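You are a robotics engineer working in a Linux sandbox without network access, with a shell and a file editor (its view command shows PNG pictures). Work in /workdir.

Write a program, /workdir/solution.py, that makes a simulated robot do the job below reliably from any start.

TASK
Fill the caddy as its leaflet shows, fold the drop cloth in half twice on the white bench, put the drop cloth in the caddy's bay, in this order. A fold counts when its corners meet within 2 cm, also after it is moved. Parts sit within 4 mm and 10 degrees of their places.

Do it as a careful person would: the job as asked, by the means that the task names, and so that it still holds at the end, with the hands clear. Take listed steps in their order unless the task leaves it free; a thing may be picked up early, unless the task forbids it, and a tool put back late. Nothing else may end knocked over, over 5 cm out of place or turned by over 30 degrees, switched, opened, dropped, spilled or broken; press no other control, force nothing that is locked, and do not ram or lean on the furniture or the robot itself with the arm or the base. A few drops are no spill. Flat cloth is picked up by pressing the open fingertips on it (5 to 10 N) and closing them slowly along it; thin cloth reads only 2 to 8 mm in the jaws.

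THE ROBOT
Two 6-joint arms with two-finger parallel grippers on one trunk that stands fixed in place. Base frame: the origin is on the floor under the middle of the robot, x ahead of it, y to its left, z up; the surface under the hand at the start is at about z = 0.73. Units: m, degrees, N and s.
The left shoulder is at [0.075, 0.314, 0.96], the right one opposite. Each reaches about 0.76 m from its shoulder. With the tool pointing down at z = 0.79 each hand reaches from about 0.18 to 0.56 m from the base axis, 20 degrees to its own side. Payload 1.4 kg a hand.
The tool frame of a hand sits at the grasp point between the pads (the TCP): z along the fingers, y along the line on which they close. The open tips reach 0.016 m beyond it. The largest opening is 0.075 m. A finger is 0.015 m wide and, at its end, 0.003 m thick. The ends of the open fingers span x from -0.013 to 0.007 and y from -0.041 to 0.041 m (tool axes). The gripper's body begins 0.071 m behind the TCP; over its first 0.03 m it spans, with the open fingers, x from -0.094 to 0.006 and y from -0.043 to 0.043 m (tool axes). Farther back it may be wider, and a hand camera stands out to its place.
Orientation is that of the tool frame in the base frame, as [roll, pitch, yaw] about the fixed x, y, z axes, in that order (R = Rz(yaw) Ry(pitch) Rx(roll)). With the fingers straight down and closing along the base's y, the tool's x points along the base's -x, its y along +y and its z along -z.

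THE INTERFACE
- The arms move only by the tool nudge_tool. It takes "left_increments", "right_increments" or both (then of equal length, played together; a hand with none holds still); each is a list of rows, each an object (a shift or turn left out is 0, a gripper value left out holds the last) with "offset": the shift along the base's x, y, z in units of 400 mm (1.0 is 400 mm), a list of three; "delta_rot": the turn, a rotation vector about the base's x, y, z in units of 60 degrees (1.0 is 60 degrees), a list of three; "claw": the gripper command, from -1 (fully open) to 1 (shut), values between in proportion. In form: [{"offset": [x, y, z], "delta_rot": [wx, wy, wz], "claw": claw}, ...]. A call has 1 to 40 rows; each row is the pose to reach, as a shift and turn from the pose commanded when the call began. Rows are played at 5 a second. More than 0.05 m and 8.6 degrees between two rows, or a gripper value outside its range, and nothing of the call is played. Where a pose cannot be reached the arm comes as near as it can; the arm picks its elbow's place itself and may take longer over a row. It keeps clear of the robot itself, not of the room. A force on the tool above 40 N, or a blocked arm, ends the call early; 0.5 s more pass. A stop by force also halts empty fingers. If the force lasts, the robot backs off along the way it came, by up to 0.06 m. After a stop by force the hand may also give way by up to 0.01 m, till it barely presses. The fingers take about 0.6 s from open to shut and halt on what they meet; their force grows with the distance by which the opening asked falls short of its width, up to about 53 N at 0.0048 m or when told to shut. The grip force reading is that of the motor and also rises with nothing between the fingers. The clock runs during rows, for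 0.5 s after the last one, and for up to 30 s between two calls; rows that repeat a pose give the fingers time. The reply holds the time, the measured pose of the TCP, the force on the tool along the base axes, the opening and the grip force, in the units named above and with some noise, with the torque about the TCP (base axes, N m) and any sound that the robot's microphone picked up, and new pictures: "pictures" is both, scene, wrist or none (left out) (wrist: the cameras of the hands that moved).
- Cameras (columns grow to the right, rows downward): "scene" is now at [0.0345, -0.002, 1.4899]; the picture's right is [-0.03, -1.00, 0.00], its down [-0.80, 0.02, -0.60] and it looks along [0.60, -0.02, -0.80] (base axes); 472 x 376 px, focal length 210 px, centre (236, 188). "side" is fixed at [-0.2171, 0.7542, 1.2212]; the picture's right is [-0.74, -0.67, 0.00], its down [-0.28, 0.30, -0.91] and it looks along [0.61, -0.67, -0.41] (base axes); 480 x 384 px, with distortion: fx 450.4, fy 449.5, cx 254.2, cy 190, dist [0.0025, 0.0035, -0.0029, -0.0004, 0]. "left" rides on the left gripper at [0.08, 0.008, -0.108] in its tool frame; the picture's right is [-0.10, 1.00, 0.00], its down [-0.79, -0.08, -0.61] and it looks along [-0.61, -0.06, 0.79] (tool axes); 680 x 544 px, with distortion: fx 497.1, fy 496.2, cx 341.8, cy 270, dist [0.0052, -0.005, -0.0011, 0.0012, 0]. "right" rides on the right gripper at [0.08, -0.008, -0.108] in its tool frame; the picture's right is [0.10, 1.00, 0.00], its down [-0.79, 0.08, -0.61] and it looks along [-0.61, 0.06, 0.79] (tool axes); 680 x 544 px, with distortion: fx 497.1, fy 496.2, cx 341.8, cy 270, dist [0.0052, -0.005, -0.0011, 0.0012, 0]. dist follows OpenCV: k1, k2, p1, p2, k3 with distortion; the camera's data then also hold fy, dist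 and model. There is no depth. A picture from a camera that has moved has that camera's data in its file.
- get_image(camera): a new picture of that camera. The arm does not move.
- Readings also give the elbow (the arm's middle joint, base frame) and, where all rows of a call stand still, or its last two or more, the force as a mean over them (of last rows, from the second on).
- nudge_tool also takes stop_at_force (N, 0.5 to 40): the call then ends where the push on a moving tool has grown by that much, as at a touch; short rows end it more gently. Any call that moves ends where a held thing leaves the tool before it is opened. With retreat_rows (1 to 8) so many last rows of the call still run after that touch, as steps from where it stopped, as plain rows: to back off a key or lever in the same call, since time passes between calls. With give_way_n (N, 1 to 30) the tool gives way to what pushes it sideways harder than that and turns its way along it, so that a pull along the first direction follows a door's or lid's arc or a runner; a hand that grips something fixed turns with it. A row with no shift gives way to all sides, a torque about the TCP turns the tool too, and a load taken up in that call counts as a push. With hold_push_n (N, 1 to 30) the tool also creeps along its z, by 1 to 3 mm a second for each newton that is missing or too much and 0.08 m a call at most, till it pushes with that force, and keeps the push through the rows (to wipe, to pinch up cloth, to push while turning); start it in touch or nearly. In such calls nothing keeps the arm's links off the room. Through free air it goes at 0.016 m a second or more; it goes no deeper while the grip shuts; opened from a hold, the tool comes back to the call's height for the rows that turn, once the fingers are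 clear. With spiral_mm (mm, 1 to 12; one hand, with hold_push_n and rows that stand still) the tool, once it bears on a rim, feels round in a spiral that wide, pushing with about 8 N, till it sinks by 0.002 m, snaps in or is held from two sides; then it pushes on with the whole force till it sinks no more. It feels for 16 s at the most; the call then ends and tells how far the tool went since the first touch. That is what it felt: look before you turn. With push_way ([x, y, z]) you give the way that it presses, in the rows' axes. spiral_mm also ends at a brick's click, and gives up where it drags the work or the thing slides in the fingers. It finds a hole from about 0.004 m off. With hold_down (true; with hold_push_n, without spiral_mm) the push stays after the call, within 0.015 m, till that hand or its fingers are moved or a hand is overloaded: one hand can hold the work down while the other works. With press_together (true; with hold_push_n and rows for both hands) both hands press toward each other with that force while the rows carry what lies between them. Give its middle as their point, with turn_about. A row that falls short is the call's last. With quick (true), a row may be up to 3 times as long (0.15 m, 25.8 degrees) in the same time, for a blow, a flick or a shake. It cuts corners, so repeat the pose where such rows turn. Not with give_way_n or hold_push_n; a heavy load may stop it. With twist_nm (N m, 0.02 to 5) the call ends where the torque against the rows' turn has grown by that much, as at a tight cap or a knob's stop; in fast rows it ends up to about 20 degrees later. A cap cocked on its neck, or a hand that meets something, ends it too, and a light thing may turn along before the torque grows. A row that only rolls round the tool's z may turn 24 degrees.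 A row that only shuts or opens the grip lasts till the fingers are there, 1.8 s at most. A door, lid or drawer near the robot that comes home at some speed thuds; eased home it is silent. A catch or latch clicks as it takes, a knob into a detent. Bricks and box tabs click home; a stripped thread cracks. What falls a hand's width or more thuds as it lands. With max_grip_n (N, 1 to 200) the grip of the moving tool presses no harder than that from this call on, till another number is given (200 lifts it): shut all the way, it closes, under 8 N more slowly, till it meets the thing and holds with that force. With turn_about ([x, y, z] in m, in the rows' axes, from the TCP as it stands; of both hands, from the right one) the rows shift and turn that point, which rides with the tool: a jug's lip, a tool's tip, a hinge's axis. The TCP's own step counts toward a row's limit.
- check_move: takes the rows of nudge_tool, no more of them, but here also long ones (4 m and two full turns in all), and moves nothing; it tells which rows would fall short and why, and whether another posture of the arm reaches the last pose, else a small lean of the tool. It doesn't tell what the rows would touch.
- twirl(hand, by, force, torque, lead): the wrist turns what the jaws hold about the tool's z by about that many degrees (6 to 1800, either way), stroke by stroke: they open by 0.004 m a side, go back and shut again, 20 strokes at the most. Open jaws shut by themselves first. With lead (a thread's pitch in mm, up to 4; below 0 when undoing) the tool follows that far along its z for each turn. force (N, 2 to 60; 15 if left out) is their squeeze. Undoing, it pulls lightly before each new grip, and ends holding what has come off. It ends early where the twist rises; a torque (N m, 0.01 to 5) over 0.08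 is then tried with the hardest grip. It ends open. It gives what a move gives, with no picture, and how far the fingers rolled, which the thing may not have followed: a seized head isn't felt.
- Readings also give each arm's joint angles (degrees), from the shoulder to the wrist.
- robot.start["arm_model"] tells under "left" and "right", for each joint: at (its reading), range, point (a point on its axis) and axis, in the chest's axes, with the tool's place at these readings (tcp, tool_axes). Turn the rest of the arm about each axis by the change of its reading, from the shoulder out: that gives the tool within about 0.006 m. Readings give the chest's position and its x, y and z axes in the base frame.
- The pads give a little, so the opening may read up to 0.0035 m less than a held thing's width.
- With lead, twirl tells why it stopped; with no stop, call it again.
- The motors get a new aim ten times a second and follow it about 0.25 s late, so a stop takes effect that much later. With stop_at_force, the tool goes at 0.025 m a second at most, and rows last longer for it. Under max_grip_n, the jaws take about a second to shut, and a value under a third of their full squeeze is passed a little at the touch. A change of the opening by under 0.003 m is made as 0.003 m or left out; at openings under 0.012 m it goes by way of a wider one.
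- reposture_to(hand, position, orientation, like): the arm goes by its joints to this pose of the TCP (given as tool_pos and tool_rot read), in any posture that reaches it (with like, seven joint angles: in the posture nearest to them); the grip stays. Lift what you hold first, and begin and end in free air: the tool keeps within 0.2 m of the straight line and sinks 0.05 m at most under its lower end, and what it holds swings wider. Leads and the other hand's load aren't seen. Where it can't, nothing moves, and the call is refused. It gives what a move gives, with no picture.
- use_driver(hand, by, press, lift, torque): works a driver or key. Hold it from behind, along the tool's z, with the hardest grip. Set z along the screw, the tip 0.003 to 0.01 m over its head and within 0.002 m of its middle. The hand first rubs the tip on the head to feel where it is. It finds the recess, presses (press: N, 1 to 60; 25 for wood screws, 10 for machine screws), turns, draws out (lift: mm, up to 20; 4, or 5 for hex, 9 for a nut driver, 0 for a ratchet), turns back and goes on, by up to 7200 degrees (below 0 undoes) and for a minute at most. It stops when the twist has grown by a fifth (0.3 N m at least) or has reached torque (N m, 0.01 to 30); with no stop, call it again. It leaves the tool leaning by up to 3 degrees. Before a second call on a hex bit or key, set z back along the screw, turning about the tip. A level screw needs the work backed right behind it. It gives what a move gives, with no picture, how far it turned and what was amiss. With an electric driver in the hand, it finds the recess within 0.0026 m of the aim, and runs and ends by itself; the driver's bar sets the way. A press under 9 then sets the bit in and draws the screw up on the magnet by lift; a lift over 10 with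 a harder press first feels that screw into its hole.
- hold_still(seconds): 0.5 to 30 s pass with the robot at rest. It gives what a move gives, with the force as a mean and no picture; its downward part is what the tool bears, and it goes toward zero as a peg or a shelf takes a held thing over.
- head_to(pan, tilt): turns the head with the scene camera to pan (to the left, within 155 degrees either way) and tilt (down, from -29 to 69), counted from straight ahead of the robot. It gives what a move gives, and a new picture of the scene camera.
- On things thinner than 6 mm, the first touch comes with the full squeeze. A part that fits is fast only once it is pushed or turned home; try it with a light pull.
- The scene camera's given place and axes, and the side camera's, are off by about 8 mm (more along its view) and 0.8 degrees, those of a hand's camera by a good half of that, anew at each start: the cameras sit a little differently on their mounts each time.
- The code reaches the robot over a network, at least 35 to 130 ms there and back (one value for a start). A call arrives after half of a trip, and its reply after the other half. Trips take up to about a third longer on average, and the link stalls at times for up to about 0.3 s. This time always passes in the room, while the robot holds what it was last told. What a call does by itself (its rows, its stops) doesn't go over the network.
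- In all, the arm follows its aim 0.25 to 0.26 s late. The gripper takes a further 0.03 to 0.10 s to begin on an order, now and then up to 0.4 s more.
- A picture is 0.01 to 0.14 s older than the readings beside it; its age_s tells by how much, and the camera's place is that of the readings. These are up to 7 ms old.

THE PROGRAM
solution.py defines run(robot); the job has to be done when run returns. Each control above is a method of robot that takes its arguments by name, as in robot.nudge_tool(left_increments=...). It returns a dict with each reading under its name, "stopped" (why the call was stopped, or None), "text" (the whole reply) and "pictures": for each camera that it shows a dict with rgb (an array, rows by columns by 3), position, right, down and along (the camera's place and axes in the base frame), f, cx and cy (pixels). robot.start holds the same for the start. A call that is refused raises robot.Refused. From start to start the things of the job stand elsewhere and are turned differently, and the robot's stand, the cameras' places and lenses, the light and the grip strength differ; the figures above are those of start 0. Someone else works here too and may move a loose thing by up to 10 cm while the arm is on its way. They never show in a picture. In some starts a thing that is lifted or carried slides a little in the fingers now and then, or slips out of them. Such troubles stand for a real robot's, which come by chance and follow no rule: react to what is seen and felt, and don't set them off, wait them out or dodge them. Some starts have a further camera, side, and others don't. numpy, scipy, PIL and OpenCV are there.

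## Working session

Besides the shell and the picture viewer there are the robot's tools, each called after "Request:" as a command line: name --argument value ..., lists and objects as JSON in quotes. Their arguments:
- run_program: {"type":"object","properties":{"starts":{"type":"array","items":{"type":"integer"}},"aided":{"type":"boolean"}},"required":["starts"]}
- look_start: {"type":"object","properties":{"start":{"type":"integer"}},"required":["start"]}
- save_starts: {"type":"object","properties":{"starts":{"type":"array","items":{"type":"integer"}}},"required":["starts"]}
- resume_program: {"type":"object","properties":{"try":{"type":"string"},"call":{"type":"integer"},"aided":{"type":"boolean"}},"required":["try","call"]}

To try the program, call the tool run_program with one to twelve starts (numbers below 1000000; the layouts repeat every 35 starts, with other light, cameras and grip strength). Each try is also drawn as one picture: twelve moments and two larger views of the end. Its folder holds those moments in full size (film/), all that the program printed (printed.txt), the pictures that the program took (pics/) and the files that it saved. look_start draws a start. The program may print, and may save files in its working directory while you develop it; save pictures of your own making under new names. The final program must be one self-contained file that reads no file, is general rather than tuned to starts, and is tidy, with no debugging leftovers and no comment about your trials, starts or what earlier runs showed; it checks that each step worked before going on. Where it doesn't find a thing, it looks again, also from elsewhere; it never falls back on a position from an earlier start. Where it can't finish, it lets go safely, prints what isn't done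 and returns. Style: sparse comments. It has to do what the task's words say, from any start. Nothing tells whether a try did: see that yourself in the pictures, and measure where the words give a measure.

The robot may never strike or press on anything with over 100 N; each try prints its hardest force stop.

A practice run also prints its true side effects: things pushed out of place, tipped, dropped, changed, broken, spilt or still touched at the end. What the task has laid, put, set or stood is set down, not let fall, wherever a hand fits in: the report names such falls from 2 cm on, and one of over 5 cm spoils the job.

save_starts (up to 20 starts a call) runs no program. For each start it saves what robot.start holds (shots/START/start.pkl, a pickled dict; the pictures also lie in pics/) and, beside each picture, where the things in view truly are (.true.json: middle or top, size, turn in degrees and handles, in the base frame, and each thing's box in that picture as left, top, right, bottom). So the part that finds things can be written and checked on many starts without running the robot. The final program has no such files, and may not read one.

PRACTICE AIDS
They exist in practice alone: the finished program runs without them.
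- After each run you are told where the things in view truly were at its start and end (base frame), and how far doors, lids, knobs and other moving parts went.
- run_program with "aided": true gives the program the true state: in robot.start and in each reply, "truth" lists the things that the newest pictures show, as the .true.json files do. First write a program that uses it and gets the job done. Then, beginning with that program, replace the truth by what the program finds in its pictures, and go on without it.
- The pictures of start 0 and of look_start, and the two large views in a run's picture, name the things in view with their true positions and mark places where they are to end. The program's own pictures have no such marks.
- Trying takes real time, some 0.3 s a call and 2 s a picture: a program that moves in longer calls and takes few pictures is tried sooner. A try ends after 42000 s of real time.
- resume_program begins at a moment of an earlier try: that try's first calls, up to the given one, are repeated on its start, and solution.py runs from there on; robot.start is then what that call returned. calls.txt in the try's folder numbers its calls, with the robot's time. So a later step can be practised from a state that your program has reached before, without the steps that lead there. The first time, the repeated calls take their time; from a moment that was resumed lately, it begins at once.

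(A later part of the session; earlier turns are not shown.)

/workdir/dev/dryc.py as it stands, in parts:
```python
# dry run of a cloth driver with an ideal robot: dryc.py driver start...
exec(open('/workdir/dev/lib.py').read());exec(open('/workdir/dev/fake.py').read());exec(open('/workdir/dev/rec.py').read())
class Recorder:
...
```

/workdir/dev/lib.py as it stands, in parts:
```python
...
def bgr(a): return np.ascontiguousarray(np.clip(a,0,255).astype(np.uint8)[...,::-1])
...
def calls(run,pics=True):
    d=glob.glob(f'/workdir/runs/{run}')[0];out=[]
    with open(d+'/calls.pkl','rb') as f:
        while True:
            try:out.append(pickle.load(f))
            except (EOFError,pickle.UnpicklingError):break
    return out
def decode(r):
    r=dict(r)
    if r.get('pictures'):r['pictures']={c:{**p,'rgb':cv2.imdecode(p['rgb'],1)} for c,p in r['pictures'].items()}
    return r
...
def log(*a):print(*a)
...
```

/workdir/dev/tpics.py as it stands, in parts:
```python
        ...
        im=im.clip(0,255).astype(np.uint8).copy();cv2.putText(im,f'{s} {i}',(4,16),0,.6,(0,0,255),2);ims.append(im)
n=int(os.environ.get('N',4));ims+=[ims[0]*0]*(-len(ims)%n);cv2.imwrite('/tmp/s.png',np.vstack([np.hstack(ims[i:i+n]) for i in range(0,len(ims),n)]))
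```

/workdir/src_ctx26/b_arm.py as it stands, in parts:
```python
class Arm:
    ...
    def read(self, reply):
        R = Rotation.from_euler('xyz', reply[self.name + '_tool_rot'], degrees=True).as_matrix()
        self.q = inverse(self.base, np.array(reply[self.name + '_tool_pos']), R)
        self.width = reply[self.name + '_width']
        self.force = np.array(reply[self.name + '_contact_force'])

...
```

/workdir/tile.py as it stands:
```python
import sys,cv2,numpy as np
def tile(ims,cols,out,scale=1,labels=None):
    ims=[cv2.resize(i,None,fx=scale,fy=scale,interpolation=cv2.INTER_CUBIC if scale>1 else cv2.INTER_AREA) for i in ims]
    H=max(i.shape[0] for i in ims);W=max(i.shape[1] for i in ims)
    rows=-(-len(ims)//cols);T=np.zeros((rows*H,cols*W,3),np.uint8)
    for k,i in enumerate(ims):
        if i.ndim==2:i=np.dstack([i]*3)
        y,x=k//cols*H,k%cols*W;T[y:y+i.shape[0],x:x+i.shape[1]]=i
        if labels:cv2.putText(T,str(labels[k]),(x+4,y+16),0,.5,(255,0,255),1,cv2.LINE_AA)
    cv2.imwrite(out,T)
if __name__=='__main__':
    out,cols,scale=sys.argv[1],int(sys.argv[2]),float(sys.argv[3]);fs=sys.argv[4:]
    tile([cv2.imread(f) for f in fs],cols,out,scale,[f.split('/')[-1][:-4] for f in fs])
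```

```bash
cd /workdir
for s in 1 2 3 5 7 8 12 13 15 18 19; do echo "== $s"; sed -n '/^FILLED/,$p' runs/036_start$s/log.txt | grep -E "FILLED|STATE|located|set [lr]|pinched|closed|BAY|corners|again|bench" | cut -c1-175 | tr -s ' '; done | head -230
```

```text
== 1
FILLED real 2939 sim 910 9
 >> 329 t922 located Sheet [ 0.3993 -0.0161 0.008 ] share 0.95 [[-0.1,0.8],[1.1,0.2],[-1.9,1.0],[-1.1,-2.4]] 
 >> 337 t936 set l seen [0.1,-6.3,0.8] read [0.9,-2.4,2.0] F 9 w 41.9
 >> 344 t943 set l seen [-0.4,-1.9,1.0] read [0.7,3.9,2.1] F 9 w 41.9
 >> 349 t948 set r seen [-0.3,2.4,2.2] read [-1.8,0.9,1.0] F 10 w 41.9
350 closed left p [0.397 0.1207 0.7471] pitch 15.2 F [ 1.7 -1.5 10.1] w 0.0022 g 54.5 stop None
350 closed right p [ 0.3992 -0.1473 0.7461] pitch 15.0 F [-2.2 -0.3 9.6] w 0.0022 g 55.1 stop None
 >> 352 t954 pinched w [2.2,2.2] moved [[18,0],[23,-4],[-20,-1],[-22,6]]
 STATE 8 [262, 1, 0, 11, -2, 1, 15, 13]
 STATE 12 [266, 10, -8, 10, -11, 0, 13, 33]
 >> 364 t985 located Half [ 0.3115 -0.0049 -0.9217] share 0.84 [[2.4,2.0],[4.8,-1.8],[6.2,-1.6],[7.4,2.0]] xo,e [3.2,0.1]
 >> 371 t1001 set r seen [-3.8,2.7,0.9] read [0.1,0.8,-0.6] F 11 w 43.2
 >> 378 t1009 set r seen [-1.7,-1.3,1.1] read [3.3,-3.4,-0.6] F 12 w 43.2
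 >> 385 t1016 set r seen [-0.3,2.2,0.6] read [3.1,0.4,-0.8] F 12 w 43.2
 >> 391 t1023 set r seen [1.1,-2.0,1.9] read [4.5,-4.6,-0.7] F 12 w 43.2
 >> 398 t1031 set r seen [3.3,0.5,2.5] read [4.4,-2.0,-0.7] F 11 w 43.2
 >> 403 t1037 set l seen [10.5,-2.8,2.5] read [4.4,-1.3,2.4] F 11 w 40.6
 >> 410 t1045 set l seen [-3.0,-0.3,2.5] read [-6.7,1.7,2.5] F 11 w 40.6
411 closed right p [ 0.4242 -0.1544 0.746 ] pitch 22.3 F [-2.1 0.1 12.2] w 0.0019 g 54.7 stop None
411 closed left p [ 0.3179 -0.0084 0.7475] pitch 27.9 F [-0.3 0.4 10.8] w 0.0029 g 55.0 stop None
 >> 413 t1050 pinched w [2.9,1.9] moved [[-1,-16],[0,18],[-2,18],[-1,-14]]
 STATE 8 [161, 4, 5, 30, 4, -33, 0, -4]
 STATE 12 [166, -6, 5, 30, 43, -21, -9, -7]
 >> 426 t1075 bench w [36.5,23.7] 12 [[0,7,-3],[0,-2,3],[-2,-4,2],[3,-2,-2]] z 1
 >> 432 t1082 again w [2.6,23.7] 12 [[0,7,-3],[-2,-2,3],[-2,-4,2],[3,-2,-2]] z 1
 >> 435 t1088 located Quarter [ 0.3435 -0.0486 -0.1164] share 0.83 [[2.6,11.0],[1.7,1.8],[1.9,-0.2],[6.7,2.4]] 12
 >> 443 t1109 corners 0 w [2.6,4.5] 27 [[17,16,-10],[21,-8,-17],[28,-8,-18],[30,-4,-8]]
 >> 457 t1148 BAY 13 [[-61,75,7],[-66,76,13],[-72,70,12],[-66,70,8]]
 >> 459 t1151 located Quarter [ 0.5206 -0.3139 3.6514] share 0.67 [[11.7,0.7],[9.2,-3.6],[12.1,-10.9],[15.0,-5.7]] 13
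== 2
FILLED real 2962 sim 878 9
 >> 314 t892 located Sheet [0.4486 0.0363 0.0031] share 0.60 [[1.6,-3.8],[47.8,-2.3],[-4.2,-1.1],[-0.4,-5.5]] 
 >> 320 t903 set l seen [-1.6,-0.2,1.5] read [-0.1,-1.1,1.4] F 12 w 42.3
 >> 326 t910 set l seen [-2.5,-0.5,0.7] read [3.1,-1.5,1.5] F 9 w 42.3
 >> 333 t917 set l seen [-2.8,-0.8,1.7] read [1.8,0.1,2.0] F 9 w 42.3
 >> 338 t923 set l seen [0.1,-1.3,1.6] read [5.0,0.8,2.0] F 10 w 42.3
 >> 342 t927 set r seen [1.7,-0.8,1.8] read [0.2,-0.5,-0.3] F 9 w 42.0
 >> 349 t935 set r seen [1.3,0.3,1.6] read [-0.3,0.7,-0.3] F 9 w 42.0
 >> 356 t942 set r seen [-2.1,-1.2,1.9] read [-3.5,-0.6,-0.3] F 8 w 42.0
 >> 363 t950 set r seen [-0.7,0.4,1.9] read [-2.5,1.2,-0.3] F 10 w 42.0
364 closed left p [0.4517 0.1697 0.7471] pitch 15.1 F [ 1.3 -0.8 10.9] w 0.0022 g 57.2 stop None
364 closed right p [ 0.4474 -0.095 0.745 ] pitch 14.9 F [-0.8 -0.4 8.8] w 0.0022 g 56.9 stop None
 >> 366 t955 pinched w [2.2,2.2] moved [[20,14],[-27,9],[-18,-3],[-18,5]]
 STATE 8 [261, 1, 10, 8, 0, 2, 14, 13]
 STATE 12 [264, 13, 3, 9, -17, 2, 13, 35]
 >> 378 t984 located Half [ 0.3731 0.0692 -0.9845] share 0.86 [[5.8,4.1],[6.6,-0.2],[11.6,-3.5],[12.5,-0.3]] xo,e [5.8,-3.9]
 >> 384 t1000 set r seen [0.3,-0.7,2.2] read [1.8,0.8,-1.2] F 12 w 43.1
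 >> 389 t1005 set l seen [-0.8,-3.8,3.1] read [0.9,0.5,1.3] F 14 w 40.9
 >> 396 t1013 set l seen [0.5,-0.2,2.9] read [1.8,5.1,1.6] F 12 w 40.0
397 closed right p [ 0.478 -0.0828 0.7453] pitch 25.6 F [-0.4 -0.5 12.1] w 0.0028 g 57.4 stop None
397 closed left p [0.3856 0.0596 0.7469] pitch 27.2 F [-1. 0.1 11.3] w 0.0022 g 56.7 stop None
 >> 399 t1019 pinched w [2.2,2.8] moved [[2,-17],[3,16],[11,5],[13,0]]
 >> 406 t1025 pinched w [2.0,2.8] moved [[1,-1],[-2,2],[-1,-1],[1,0]]
 quarter = self.fold_again(half)
 File "solution.py", line 2304, in fold_again
== 3
FILLED real 2136 sim 639 9
 >> 248 t652 located Sheet [ 0.4886 -0.0174 -0.0074] share 0.95 [[0.0,1.4],[2.0,0.8],[-1.0,2.8],[-1.0,-0.6]] 
 >> 256 t665 set l seen [-3.9,-3.5,1.4] read [-1.4,0.7,2.0] F 9 w 41.9
 >> 263 t673 set l seen [-1.7,0.6,1.7] read [1.3,4.3,2.0] F 9 w 41.9
 >> 270 t681 set l seen [4.2,-2.9,0.9] read [6.9,2.8,2.3] F 8 w 41.9
 >> 277 t689 set l seen [-2.4,0.1,1.0] read [-0.4,4.5,2.1] F 8 w 41.9
 >> 284 t697 set l seen [0.7,-1.0,1.1] read [3.6,3.5,2.1] F 8 w 41.9
 >> 289 t702 set r seen [3.3,2.7,1.5] read [1.3,0.8,-0.5] F 8 w 42.4
 >> 294 t708 set r seen [-1.8,0.1,2.0] read [-3.8,-1.5,-0.7] F 10 w 42.4
 >> 301 t716 set r seen [-1.4,0.4,2.0] read [-3.0,-1.4,-0.5] F 9 w 42.4
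 >> 308 t724 set r seen [0.3,-0.1,2.0] read [-1.6,-2.3,-0.5] F 9 w 42.4
309 closed left p [0.4918 0.1188 0.7473] pitch 14.8 F [-5.2 1.3 8.7] w 0.0021 g 51.5 stop None
309 closed right p [ 0.4863 -0.1518 0.7448] pitch 15.1 F [0.9 0.1 9.3] w 0.0021 g 57.9 stop None
 >> 311 t730 pinched w [2.1,2.1] moved [[23,4],[17,0],[-22,-4],[-21,3]]
 STATE 8 [262, -4, 24, -5, -5, 2, 13, 11]
 STATE 12 [257, 6, 13, -14, -20, 3, 5, 12]
 >> 324 t770 located Half [ 0.4096 0.0615 -1.3125] share 0.88 [[3.2,2.4],[6.2,-0.5],[19.0,-2.9],[13.1,0.7]] xo,e [11.4,-2.1]
 >> 332 t785 set r seen [-5.2,1.7,1.6] read [-0.3,1.0,-1.9] F 11 w 43.2
 >> 339 t793 set r seen [-3.2,-0.7,2.7] read [2.9,-1.1,-1.8] F 12 w 43.2
 >> 346 t801 set r seen [-3.3,-1.1,2.4] read [4.5,-1.5,-1.6] F 10 w 43.2
 >> 353 t809 set r seen [4.7,0.4,2.4] read [8.1,-0.2,-2.3] F 13 w 43.2
 >> 360 t817 set r seen [0.3,-1.5,1.6] read [5.7,-3.0,-2.1] F 13 w 43.2
 >> 365 t823 set l seen [3.4,-0.5,2.6] read [1.2,1.6,2.0] F 13 w 39.8
 >> 372 t831 set l seen [-2.0,-0.3,3.0] read [-3.7,0.8,1.6] F 13 w 40.0
373 closed right p [ 0.4561 -0.1217 0.7445] pitch 25.6 F [ 1.2 -0.1 12.2] w 0.0068 g 7.1 stop None
373 closed left p [0.4127 0.0519 0.7467] pitch 27.0 F [-1.2 0.2 14.4] w 0.0062 g 8.2 stop None
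 >> 375 t842 pinched w [6.0,2.6] moved [[3,-16],[2,15],[-6,14],[0,-16]]
 STATE 8 [159, -1, 19, 22, 6, -32, 16, -17]
 STATE 12 [162, -1, 2, 28, 33, -16, -3, -18]
 >> 388 t874 bench w [35.6,23.7] 15 [[0,9,-2],[-6,-1,4],[1,-5,2],[4,-3,-2]] z 1
 >> 394 t890 again w [4.4,23.7] 15 [[0,9,-2],[-5,0,4],[2,-5,2],[4,-3,-2]] z 1
 >> 397 t896 located Quarter [ 0.3429 -0.0033 -0.2263] share 0.89 [[5.4,10.0],[2.5,0.1],[10.4,-3.3],[11.9,-0.9]] 15
 >> 405 t916 corners 0 w [4.2,4.7] 20 [[35,9,-10],[30,-6,-21],[38,-5,-14],[36,-1,-8]]
 >> 419 t952 BAY 12 [[-67,75,7],[-67,80,12],[-70,73,10],[-68,69,8]]
 >> 421 t957 located Quarter [ 0.3254 -0.3636 0.1693] share 0.83 [[10.1,-6.9],[5.3,-5.1],[10.5,-10.1],[15.6,-10.0]] 12
== 5
FILLED real 2362 sim 729 9
 >> 294 t743 located Sheet [0.4518 0.1157 0.0332] share 0.48 [[41.8,8.3],[0.8,20.2],[-3.8,-0.9],[1.7,-1.2]] 
 >> 302 t756 set l seen [-0.9,-3.6,1.6] read [1.7,2.1,2.0] F 9 w 42.2
 >> 309 t763 set l seen [0.0,-3.2,1.5] read [2.9,3.1,1.7] F 11 w 42.2
 >> 316 t771 set l seen [-1.1,-1.0,1.4] read [1.6,5.2,1.4] F 8 w 42.2
 >> 320 t776 set r seen [2.3,3.9,1.5] read [0.8,-0.9,-0.9] F 8 w 41.6
 >> 327 t783 set r seen [-2.0,-2.1,1.9] read [-3.9,-3.9,-1.0] F 8 w 41.9
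 >> 334 t790 set r seen [-0.7,-1.0,2.2] read [-2.5,-2.7,-1.1] F 10 w 41.9
335 closed left p [0.4524 0.2532 0.747 ] pitch 15.1 F [ 0.6 -0.1 8.6] w 0.0023 g 51.8 stop None
335 closed right p [ 0.4542 -0.0189 0.7442] pitch 14.9 F [ 3.8 1.8 11.2] w 0.0023 g 47.7 stop None
 >> 337 t800 pinched w [2.3,2.3] moved [[-13,-3],[21,-18],[-17,-3],[-18,1]]
 STATE 8 [262, 0, 10, 7, -2, 2, 16, 12]
 STATE 12 [267, 8, 2, 10, -11, 11, 18, 21]
 >> 349 t830 located Half [ 0.3573 0.0672 -0.9421] share 0.88 [[2.3,1.0],[5.6,-2.8],[9.8,-2.2],[8.7,1.2]] xo,e [5.3,0.4]
 >> 356 t846 set r seen [-3.3,4.3,1.3] read [0.7,1.0,-2.4] F 12 w 43.2
 >> 363 t854 set r seen [-0.4,0.1,2.0] read [4.9,-3.3,-2.2] F 10 w 43.2
 >> 368 t862 set l seen [19.9,4.7,2.2] read [22.8,8.1,0.4] F 22 w 39.9
 >> 375 t872 set l seen [9.9,1.2,2.7] read [7.7,4.0,0.4] F 21 w 39.9
 >> 382 t883 set l seen [-2.0,1.5,1.5] read [2.3,2.4,0.7] F 23 w 39.9
 >> 389 t894 set l seen [1.4,1.0,3.5] read [3.8,2.3,0.6] F 23 w 39.9
392 closed right p [ 0.4648 -0.0881 0.7443] pitch 20.0 F [ 1.7 -0.1 13.8] w 0.0023 g 51.9 stop None
392 closed left p [0.3772 0.0519 0.7463] pitch 23.3 F [ 0.5 -1. 16.3] w 0.0040 g 6.9 stop None
 >> 394 t907 pinched w [4.0,2.0] moved [[-8,-22],[-8,13],[-10,14],[-5,-19]]
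 STATE 8 [163, -1, 4, 28, -2, -23, 4, -4]
 STATE 12 [161, -1, 0, 22, 33, -16, -4, -16]
 >> 407 t931 bench w [35.6,23.8] 25 [[-2,16,-2],[-4,-4,3],[-1,-9,1],[8,-3,-2]] z 1
 >> 413 t937 again w [3.0,23.8] 25 [[-2,16,-2],[-4,-5,3],[-1,-9,1],[8,-3,-2]] z 1
 >> 416 t943 located Quarter [ 0.3598 -0.0321 -0.209 ] share 0.88 [[1.4,25.8],[3.5,4.8],[7.3,1.5],[14.9,9.1]] 25
 >> 424 t970 corners 0 w [3.0,4.3] 29 [[10,18,-5],[16,0,-21],[30,0,-17],[22,3,-6]]
 >> 438 t1007 BAY 16 [[42,-105,18],[42,-98,20],[52,-92,18],[44,-91,12]]
 >> 440 t1009 located Quarter [ 0.495 -0.2994 4.6151] share 0.89 [[-3.1,-6.4],[4.1,-7.8],[8.0,-18.5],[10.3,-10.3]] 16
== 7
FILLED real 2200 sim 673 9
 >> 256 t686 located Sheet [ 0.4266 0.0598 -0.0337] share 0.93 [[1.0,-4.4],[0.0,-0.3],[-1.6,0.6],[-2.7,-3.5]] 
 >> 263 t698 set l seen [2.7,-2.3,0.8] read [1.5,-0.3,0.4] F 9 w 41.9
 >> 270 t705 set l seen [-0.2,-1.8,2.0] read [-1.2,0.6,0.3] F 9 w 41.9
 >> 275 t710 set r seen [0.1,3.2,2.5] read [1.0,-0.0,2.5] F 9 w 41.6
 >> 282 t717 set r seen [3.5,-0.4,2.3] read [1.8,-4.1,2.3] F 10 w 41.6
 >> 288 t723 set r seen [3.7,0.7,1.8] read [0.9,-3.2,2.2] F 10 w 41.6
 >> 295 t730 set r seen [1.0,1.2,1.9] read [-2.0,-2.1,2.5] F 9 w 41.6
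296 closed left p [0.429 0.1928 0.7455] pitch 15.1 F [ 1.2 -1.2 9.5] w 0.0022 g 58.1 stop None
296 closed right p [ 0.4202 -0.0749 0.7477] pitch 15.2 F [-1.4 -0.8 8.8] w 0.0022 g 57.5 stop None
 >> 298 t736 pinched w [2.2,2.2] moved [[20,0],[19,-3],[-23,-7],[-20,1]]
 STATE 8 [261, 1, 8, 4, 0, 1, 12, 11]
 STATE 12 [268, 20, 4, 8, -11, 5, 5, 23]
 >> 310 t765 located Half [ 0.3288 0.0796 -0.8671] share 0.88 [[0.3,1.5],[2.6,-2.2],[7.9,1.1],[17.0,4.5]] xo,e [11.1,3.2]
 >> 318 t781 set r seen [-3.8,-2.8,2.6] read [1.0,-0.6,2.1] F 11 w 43.2
 >> 324 t787 set r seen [0.5,3.0,2.7] read [6.0,3.3,1.9] F 12 w 43.2
 >> 331 t795 set r seen [-1.0,1.1,2.6] read [4.5,1.9,1.9] F 11 w 43.2
 >> 336 t800 set l seen [3.4,-0.0,2.6] read [0.7,-0.7,1.7] F 11 w 41.0
 >> 342 t806 set l seen [3.4,1.9,2.5] read [2.7,-0.1,2.1] F 11 w 41.0
 >> 349 t813 set l seen [1.2,1.0,2.2] read [0.7,-1.5,1.6] F 11 w 41.0
350 closed right p [ 0.4523 -0.0628 0.7484] pitch 25.5 F [-3.5 -1.1 11.4] w 0.0026 g 56.2 stop None
350 closed left p [0.3364 0.0682 0.7468] pitch 27.4 F [-1.2 0.9 13.4] w 0.0022 g 53.9 stop None
 >> 352 t818 pinched w [2.2,2.6] moved [[6,-17],[7,16],[8,3],[7,-6]]
 >> 358 t823 pinched w [1.9,2.6] moved [[1,1],[-1,1],[1,-1],[1,1]]
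 quarter = self.fold_again(half)
 File "solution.py", line 2304, in fold_again
== 8
FILLED real 2555 sim 839 5
 >> 267 t848 located Sheet [0.4455 0.0417 0.0745] share 0.95 [[0.2,-0.3],[-2.5,-0.5],[-4.5,-0.8],[-4.1,-5.5]] 
 >> 275 t862 set l seen [2.1,-2.5,1.0] read [1.6,-1.6,1.5] F 9 w 41.6
 >> 281 t869 set l seen [0.8,0.0,2.2] read [-1.0,1.3,1.4] F 9 w 41.9
 >> 286 t874 set r seen [6.0,4.6,2.1] read [2.3,1.8,2.3] F 10 w 42.1
 >> 293 t882 set r seen [2.9,2.6,2.3] read [0.4,-0.7,2.4] F 8 w 42.1
 >> 300 t890 set r seen [0.4,0.8,1.8] read [-4.8,-3.2,2.1] F 7 w 42.1
301 closed left p [0.4345 0.1749 0.7464] pitch 15.0 F [ 1.2 -0.1 10.3] w 0.0023 g 55.1 stop None
301 closed right p [ 0.4506 -0.0936 0.7473] pitch 15.2 F [1.8 0.8 7.4] w 0.0023 g 55.1 stop None
 >> 303 t896 pinched w [2.3,2.3] moved [[19,2],[20,-1],[-19,-5],[-18,4]]
 STATE 8 [262, 0, 21, -1, 3, 3, 14, 12]
 STATE 12 [264, 6, 8, -4, -6, 4, 10, 19]
 >> 315 t926 located Half [ 0.3624 0.091 -1.1968] share 0.86 [[3.5,0.2],[4.9,-3.5],[13.3,-6.7],[10.0,-2.4]] xo,e [7.4,-2.9]
 >> 323 t942 set r seen [-5.6,4.7,1.4] read [0.2,0.9,0.8] F 10 w 43.2
 >> 329 t950 set r seen [-2.3,1.8,2.0] read [4.7,-3.3,0.6] F 12 w 43.0
 >> 335 t956 set r seen [-1.4,-1.6,1.6] read [6.5,-5.1,0.6] F 12 w 43.2
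 >> 340 t963 set r seen [-1.3,-0.4,1.7] read [7.0,-4.0,0.8] F 11 w 43.2
 >> 344 t968 set l seen [5.0,3.5,2.7] read [1.6,2.2,2.2] F 12 w 40.7
 >> 351 t975 set l seen [-4.8,1.7,2.9] read [-3.7,-2.2,1.8] F 13 w 40.7
 >> 358 t983 set l seen [0.0,-0.9,2.7] read [0.0,-3.7,2.0] F 13 w 40.7
359 closed right p [ 0.4284 -0.0879 0.747 ] pitch 25.7 F [-0.3 0.7 12. ] w 0.0021 g 55.1 stop None
359 closed left p [0.3638 0.0766 0.7474] pitch 27.5 F [ 0.9 0.2 11.2] w 0.0023 g 43.3 stop None
 >> 361 t989 pinched w [2.1,1.8] moved [[3,-19],[4,16],[-3,13],[3,-13]]
 >> 367 t996 pinched w [2.1,1.8] moved [[0,1],[1,-1],[1,-3],[2,1]]
 quarter = self.fold_again(half)
 File "solution.py", line 2304, in fold_again
== 12
FILLED real 2152 sim 664 9
 >> 262 t677 located Sheet [0.4523 0.0326 0.0138] share 0.93 [[0.7,0.3],[0.0,-0.3],[-3.0,-1.9],[-0.3,-5.3]] 
 >> 270 t690 set l seen [-0.9,-0.8,1.4] read [-0.1,-0.7,1.0] F 10 w 41.8
 >> 275 t694 set r seen [0.3,2.2,2.2] read [-0.4,-0.3,1.1] F 9 w 42.0
276 closed left p [0.4541 0.1629 0.7462] pitch 15.0 F [1.7 0.1 7.7] w 0.0022 g 53.3 stop None
276 closed right p [ 0.4535 -0.0998 0.7462] pitch 14.9 F [-1.3 0.1 11.2] w 0.0022 g 53.2 stop None
 >> 278 t700 pinched w [2.2,2.2] moved [[25,3],[21,0],[-21,-5],[-18,2]]
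 STATE 8 [260, 4, 7, 7, -1, 1, 15, 13]
 STATE 12 [260, 6, -2, 10, -9, -1, 14, 32]
 >> 290 t729 located Half [ 0.3592 0.0712 -0.9296] share 0.82 [[2.7,2.2],[6.0,-1.8],[9.8,-3.4],[8.7,0.2]] xo,e [4.9,-1.8]
 >> 298 t747 set r seen [-3.2,1.4,1.9] read [1.2,2.7,0.4] F 13 w 43.2
 >> 305 t754 set r seen [-1.2,-3.5,2.3] read [2.9,-3.2,0.6] F 13 w 43.2
 >> 312 t761 set r seen [0.6,-3.6,2.1] read [3.1,-3.4,0.2] F 13 w 43.2
 >> 319 t768 set r seen [-2.9,2.7,1.6] read [4.1,3.3,0.2] F 13 w 43.2
 >> 326 t775 set r seen [3.1,-0.4,2.9] read [4.3,0.1,0.5] F 12 w 43.2
 >> 331 t781 set l seen [2.9,0.8,2.7] read [2.0,2.3,1.1] F 13 w 40.6
 >> 338 t788 set l seen [-0.5,-0.2,2.8] read [-1.9,1.1,1.5] F 9 w 40.6
339 closed right p [ 0.4767 -0.0778 0.7467] pitch 25.5 F [-1.5 -0.1 12.6] w 0.0032 g 53.3 stop None
339 closed left p [0.3664 0.0631 0.7465] pitch 27.0 F [-0.5 0.9 10.7] w 0.0022 g 53.6 stop None
 >> 341 t794 pinched w [2.2,3.2] moved [[-2,-17],[3,15],[1,15],[-3,-15]]
 >> 347 t804 pinched w [2.2,3.2] moved [[1,-1],[0,0],[0,0],[0,0]]
 quarter = self.fold_again(half)
 File "solution.py", line 2304, in fold_again
== 13
FILLED real 2220 sim 701 9
 >> 280 t714 located Sheet [0.4421 0.1398 0.0014] share 0.97 [[-0.8,-0.4],[1.0,-1.0],[-2.0,0.7],[-1.8,-2.7]] 
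 >> 286 t726 set l seen [-0.2,-3.0,0.7] read [0.9,-0.7,0.3] F 8 w 42.0
 >> 293 t733 set l seen [-1.2,-2.0,0.7] read [0.4,1.9,0.5] F 8 w 42.0
 >> 296 t736 set r seen [-0.5,1.8,1.9] read [-0.6,-0.4,-0.3] F 9 w 42.0
297 closed left p [0.4399 0.2742 0.7455] pitch 15.0 F [ 0.6 -1.2 10.1] w 0.0022 g 47.3 stop None
297 closed right p [0.4421 0.0073 0.7449] pitch 14.9 F [-0.8 -0.4 8.5] w 0.0022 g 50.0 stop None
 >> 299 t741 pinched w [2.2,2.2] moved [[17,-1],[23,-4],[-19,-2],[-23,5]]
 STATE 8 [259, 1, 15, 1, 3, 0, 14, 12]
 STATE 12 [264, 6, 6, 11, 3, -7, 4, 23]
 >> 311 t774 located Half [ 0.3208 0.1745 -0.813 ] share 0.88 [[2.9,2.7],[4.2,-1.4],[9.2,-2.0],[11.4,1.5]] xo,e [6.7,-0.9]
 >> 319 t791 set r seen [-5.5,-1.0,2.1] read [0.6,-2.2,-2.1] F 13 w 43.2
 >> 326 t798 set r seen [-1.1,6.9,2.0] read [5.7,3.9,-1.4] F 12 w 43.0
 >> 333 t805 set r seen [0.4,0.7,1.6] read [6.7,-3.6,-1.9] F 10 w 43.2
 >> 336 t808 set l seen [1.8,1.0,2.5] read [2.1,1.1,0.0] F 15 w 40.8
337 closed right p [0.4489 0.0336 0.7445] pitch 25.7 F [-5.2 -2.8 9.6] w 0.0020 g 38.4 stop None
337 closed left p [0.3321 0.1641 0.7452] pitch 27.9 F [-1.1 1. 14.1] w 0.0032 g 49.4 stop None
 >> 339 t814 pinched w [3.2,2.0] moved [[5,-18],[0,16],[-2,17],[3,-16]]
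 STATE 8 [155, 2, 2, 34, 3, -24, 2, -9]
 STATE 12 [155, -2, 8, 37, 48, -10, -14, -18]
 >> 352 t840 bench w [36.0,24.0] 15 [[-2,9,-2],[-4,0,3],[-1,-5,2],[8,-3,-2]] z 1
 >> 358 t851 again w [3.2,24.0] 15 [[-1,9,-2],[-4,0,3],[-2,-5,2],[8,-3,-2]] z 1
 >> 361 t856 located Quarter [ 0.3369 0.0497 -0.1883] share 0.92 [[4.1,9.6],[2.9,0.2],[5.8,-4.4],[15.2,-0.5]] 15
 >> 369 t874 corners 0 w [3.0,4.0] 25 [[23,14,-11],[26,-7,-21],[31,-8,-19],[30,-6,-7]]
 >> 384 t914 BAY 21 [[-70,99,7],[-73,85,13],[-77,79,12],[-73,85,8]]
 >> 386 t919 located Quarter [ 0.548 -0.41 1.985] share 0.96 [[-8.6,1.7],[3.4,-5.8],[7.7,-11.0],[3.4,-5.8]] 21
== 15
```

```bash
cd /workdir && cat dev/btable.py; OMP_NUM_THREADS=1 python dev/btable.py 033 034 035 036
```

```text
import glob,re,sys,json
rows=[]
for run in sys.argv[1:]:
  for f in sorted(glob.glob(f'/workdir/runs/{run}_start*/log.txt'),key=lambda f:int(f.split('start')[1].split('/')[0])):
    T=open(f).read()
    if 'located Half' not in T:continue
    head,_,T=T.rpartition('located Half');L=T.split('\n');m=re.search(r'(\[\[.*\]\])',L[0])
    if not m: continue
    c=json.loads(m[1]);xo=[c[3][0]-c[0][0],c[2][0]-c[1][0]];e=[c[3][1]-c[0][1],c[2][1]-c[1][1]]
    pin=[i for i,l in enumerate(L) if ' pinched ' in l]
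    if not pin:continue
    sets=[l for l in L[:pin[0]] if 'set l' in l]
    mv=json.loads(re.search(r'moved (\S+)',L[pin[0]])[1]);w=json.loads(re.search(r' w (\S+)',L[pin[0]])[1])
    cl=[l for l in L[:pin[0]] if 'closed left' in l]
    print(run,'%2s'%f.split('start')[1].split('/')[0],'xo %4.1f %4.1f e %4.1f %4.1f'%(*xo,*e),'y0 %4.1f'%((c[0][1]+c[1][1])/2),'x0 %3.1f'%((c[0][0]+c[1][0])/2),'n',len(sets),sets and re.search(r'seen (\S+)',sets[-1])[1],sets and sets[-1].split(' F ')[1],cl and re.search(r'pitch \S+',cl[-1])[0],'| w',w[0],'top',mv[1][1]-mv[0][1],'bot',mv[2][1]-mv[3][1],'' if mv[2][1]-mv[3][1]>18 else 'MISS')
033  1 xo  4.4  3.9 e -0.7 -1.5 y0 -0.4 x0 3.1 n 2 [-1.4,-0.7,1.3] 12 w 40.6 pitch 13.6 | w 2.9 top 35 bot 35 
033  2 xo  2.8  5.5 e -3.0 -2.5 y0  0.7 x0 5.5 n 3 [-4.5,-1.2,2.7] 11 w 40.9 pitch 21.4 | w 2.2 top 34 bot 7 MISS
033  3 xo  1.9  3.6 e -2.5 -3.7 y0 -0.7 x0 6.8 n 2 [2.5,-0.6,1.9] 13 w 39.8 pitch 14.3 | w 2.9 top 53 bot 39 
033  5 xo  5.4  5.3 e -2.7 -1.3 y0 -1.1 x0 3.7 n 1 [-0.1,-0.3,2.0] 10 w 40.9 pitch 22.0 | w 3.0 top 35 bot 33 
033  7 xo  5.8  3.0 e -0.8 -1.1 y0  0.5 x0 2.4 n 2 [-3.4,-0.3,1.5] 12 w 40.6 pitch 14.2 | w 2.9 top 35 bot 31 
033  8 xo  9.5  6.6 e -2.3 -1.3 y0  0.1 x0 3.8 n 1 [4.3,-0.8,2.4] 12 w 39.8 pitch 22.5 | w 2.8 top 37 bot 34 
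033 10 xo -2.8  3.0 e -1.6 -2.7 y0 -12.8 x0 15.0 n 1 [-0.3,-0.7,2.2] 11 w 40.7 pitch 13.6 | w 3.0 top 16 bot 14 MISS
033 12 xo  6.0  3.8 e -1.9 -1.6 y0  0.5 x0 3.6 n 1 [1.5,0.8,2.8] 12 w 40.8 pitch 22.3 | w 3.0 top 36 bot 35 
033 13 xo  5.2  6.0 e -1.5 -2.0 y0  0.2 x0 3.5 n 3 [-1.9,0.7,1.8] 11 w 40.0 pitch 13.7 | w 3.0 top 34 bot 34 
033 15 xo  3.9  3.0 e -1.5 -1.0 y0 -0.8 x0 4.1 n 4 [0.1,0.3,2.9] 11 w 41.0 pitch 22.3 | w 3.0 top 35 bot 34 
033 16 xo  3.3  3.3 e -3.9 -3.9 y0  0.9 x0 1.8 n 1 [0.9,0.7,2.1] 11 w 41.0 pitch 14.0 | w 2.1 top 32 bot 13 MISS
033 19 xo  3.8  1.9 e -1.5 -2.5 y0  0.5 x0 3.9 n 3 [3.9,0.8,3.3] 11 w 40.0 pitch 22.1 | w 2.2 top 33 bot 10 MISS
034  1 xo  1.8  4.0 e -4.1 -4.6 y0 -0.6 x0 3.6 n 7 [1.8,1.6,2.8] 12 w 40.6 pitch 27.6 | w 2.2 top 34 bot 6 MISS
034  2 xo 13.0  4.4 e -0.9 -0.7 y0  2.0 x0 3.8 n 3 [-1.4,-1.3,3.6] 11 w 40.9 pitch 27.1 | w 5.9 top 30 bot 30 
034  3 xo  6.9  6.0 e  1.2 -1.9 y0 -1.1 x0 8.1 n 1 [1.9,-1.0,3.1] 11 w 40.8 pitch 27.7 | w 6.0 top 35 bot 33 
034  5 xo  7.8  3.5 e  0.1  1.1 y0 -0.4 x0 4.2 n 2 [-0.8,-0.3,2.9] 12 w 40.9 pitch 27.3 | w 6.6 top 32 bot 29 
034  7 xo  4.6  2.4 e -3.9 -3.3 y0  2.3 x0 0.0 n 4 [-1.0,-1.4,2.2] 10 w 40.6 pitch 27.0 | w 2.2 top 37 bot 13 MISS
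034  8 xo  0.4  4.0 e -4.3 -4.6 y0 -0.7 x0 4.2 n 2 [-0.8,-0.9,2.8] 12 w 40.0 pitch 27.7 | w 2.3 top 35 bot 31 
034 12 xo  7.0 -1.0 e  0.6  3.5 y0  0.1 x0 3.5 n 2 [-1.3,-0.4,2.4] 11 w 40.0 pitch 27.2 | w 4.0 top 39 bot 31 
034 13 xo 10.8  3.6 e -1.1 -0.4 y0 -0.9 x0 4.2 n 2 [-1.7,-0.5,2.9] 12 w 41.0 pitch 27.5 | w 6.0 top 40 bot 36 
034 15 xo  4.3  2.2 e -0.9 -0.4 y0 -0.8 x0 4.5 n 2 [-3.0,0.5,3.1] 15 w 40.7 pitch 27.6 | w 6.1 top 34 bot 33 
034 16 xo  8.8  0.9 e -3.4 -2.1 y0  3.5 x0 2.5 n 3 [1.0,0.7,2.8] 10 w 40.0 pitch 27.1 | w 3.9 top 38 bot 35 
034 19 xo 35.9 34.3 e -3.2 -1.9 y0  1.6 x0 3.1 n 3 [1.4,-1.2,2.8] 10 w 40.0 pitch 27.4 | w 2.4 top 38 bot 6 MISS
035  0 xo  1.7  5.7 e -1.0 -2.2 y0  1.6 x0 3.3 n 2 [-1.5,-0.0,3.4] 14 w 40.5 pitch 28.0 | w 3.0 top 36 bot 37 
035  4 xo  4.9  5.5 e  1.0  1.8 y0 -3.4 x0 5.7 n 3 [-0.9,1.1,2.4] 12 w 40.0 pitch 27.4 | w 3.5 top 36 bot 31 
035  6 xo 22.7  7.7 e  6.5  6.7 y0  0.2 x0 4.2 n 1 [-2.4,0.2,3.0] 12 w 39.8 pitch 27.7 | w 2.0 top 32 bot 24 
035  9 xo  7.6  5.1 e  0.5 -0.7 y0  0.6 x0 6.3 n 1 [0.2,0.4,3.0] 11 w 40.6 pitch 26.7 | w 2.2 top 30 bot 5 MISS
035 10 xo  5.3  2.8 e  0.1 -1.1 y0 -3.1 x0 4.2 n 2 [-1.7,0.6,2.5] 10 w 39.9 pitch 27.0 | w 3.8 top 32 bot 33 
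035 11 xo 18.6  5.0 e  4.8  5.0 y0 -1.1 x0 3.2 n 3 [-1.2,-0.2,2.8] 11 w 40.8 pitch 26.8 | w 2.0 top 35 bot 25 
035 18 xo 18.1 10.3 e  3.5  3.4 y0  0.3 x0 5.1 n 4 [-0.1,0.1,2.4] 11 w 40.8 pitch 27.3 | w 2.1 top 52 bot 9 MISS
036  1 xo  5.0  1.4 e  0.0  0.2 y0  0.1 x0 3.6 n 2 [-3.0,-0.3,2.5] 11 w 40.6 pitch 27.9 | w 2.9 top 34 bot 32 
036  2 xo  6.7  5.0 e -4.4 -3.3 y0  1.9 x0 6.2 n 2 [0.5,-0.2,2.9] 12 w 40.0 pitch 27.2 | w 2.2 top 33 bot 5 MISS
036  3 xo  9.9 12.8 e -1.7 -2.4 y0  0.9 x0 4.7 n 2 [-2.0,-0.3,3.0] 13 w 40.0 pitch 27.0 | w 6.0 top 31 bot 30 
036  5 xo  6.4  4.2 e  0.2  0.6 y0 -0.9 x0 3.9 n 4 [1.4,1.0,3.5] 23 w 39.9 pitch 23.3 | w 4.0 top 35 bot 33 
036  7 xo 16.7  5.3 e  3.0  3.3 y0 -0.4 x0 1.4 n 3 [1.2,1.0,2.2] 11 w 41.0 pitch 27.4 | w 2.2 top 33 bot 9 MISS
036  8 xo  6.5  8.4 e -2.6 -3.2 y0 -1.6 x0 4.2 n 3 [0.0,-0.9,2.7] 13 w 40.7 pitch 27.5 | w 2.1 top 35 bot 26 
036 12 xo  6.0  3.8 e -2.0 -1.6 y0  0.2 x0 4.3 n 2 [-0.5,-0.2,2.8] 9 w 40.6 pitch 27.0 | w 2.2 top 32 bot 30 
036 13 xo  8.5  5.0 e -1.2 -0.6 y0  0.7 x0 3.5 n 1 [1.8,1.0,2.5] 15 w 40.8 pitch 27.9 | w 3.2 top 34 bot 33 
036 15 xo  8.0  5.8 e -0.9 -0.4 y0 -1.2 x0 4.0 n 3 [3.3,-0.9,3.1] 12 w 41.0 pitch 27.8 | w 5.7 top 37 bot 33 
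036 18 xo  8.0  8.0 e -0.3 -0.3 y0 -0.5 x0 4.3 n 2 [0.8,0.7,2.8] 11 w 39.9 pitch 27.5 | w 6.6 top 32 bot 33 
036 19 xo 58.8  4.5 e 21.8 24.6 y0 -1.0 x0 4.3 n 2 [0.6,-0.0,3.1] 11 w 40.0 pitch 27.2 | w 1.9 top 33 bot 3 MISS
```

```bash
cd /workdir && cat > /tmp/p1.py <<'EOF'
exec(open('/workdir/dev/lib.py').read())
import re
ims=[]
for S in (1,2,7,8,12):
    L=open(f'runs/036_start{S}/log.txt').read().split('located Half')[1]
    ns=[int(x) for x in re.findall(r'>> (\d+) t\d+ pinched',L)]
    C=calls(f'036_start{S}')
    row=[]
    for n in (ns+ns)[:2]:
        k=next(k for k in range(n,n+4) if 'left' in (C[k][2].get('pictures') or {}))
        im=bgr(decode(C[k][2])['pictures']['left']['rgb'])[60:300,180:520][::-1,::-1].astype(np.float32)
        im=np.clip((im-np.percentile(im,2))*255/(np.percentile(im,99.5)-np.percentile(im,2)),0,255).astype(np.uint8)
        im=cv2.resize(im,None,fx=1.2,fy=1.2,interpolation=cv2.INTER_CUBIC);cv2.putText(im,f'{S} {k}',(5,20),0,.6,(0,0,255),2);row.append(im)
    ims.append(np.vstack(row))
cv2.imwrite('/tmp/s.png',np.hstack(ims))
EOF
OMP_NUM_THREADS=1 python /tmp/p1.py
```

```text
(no output)
```

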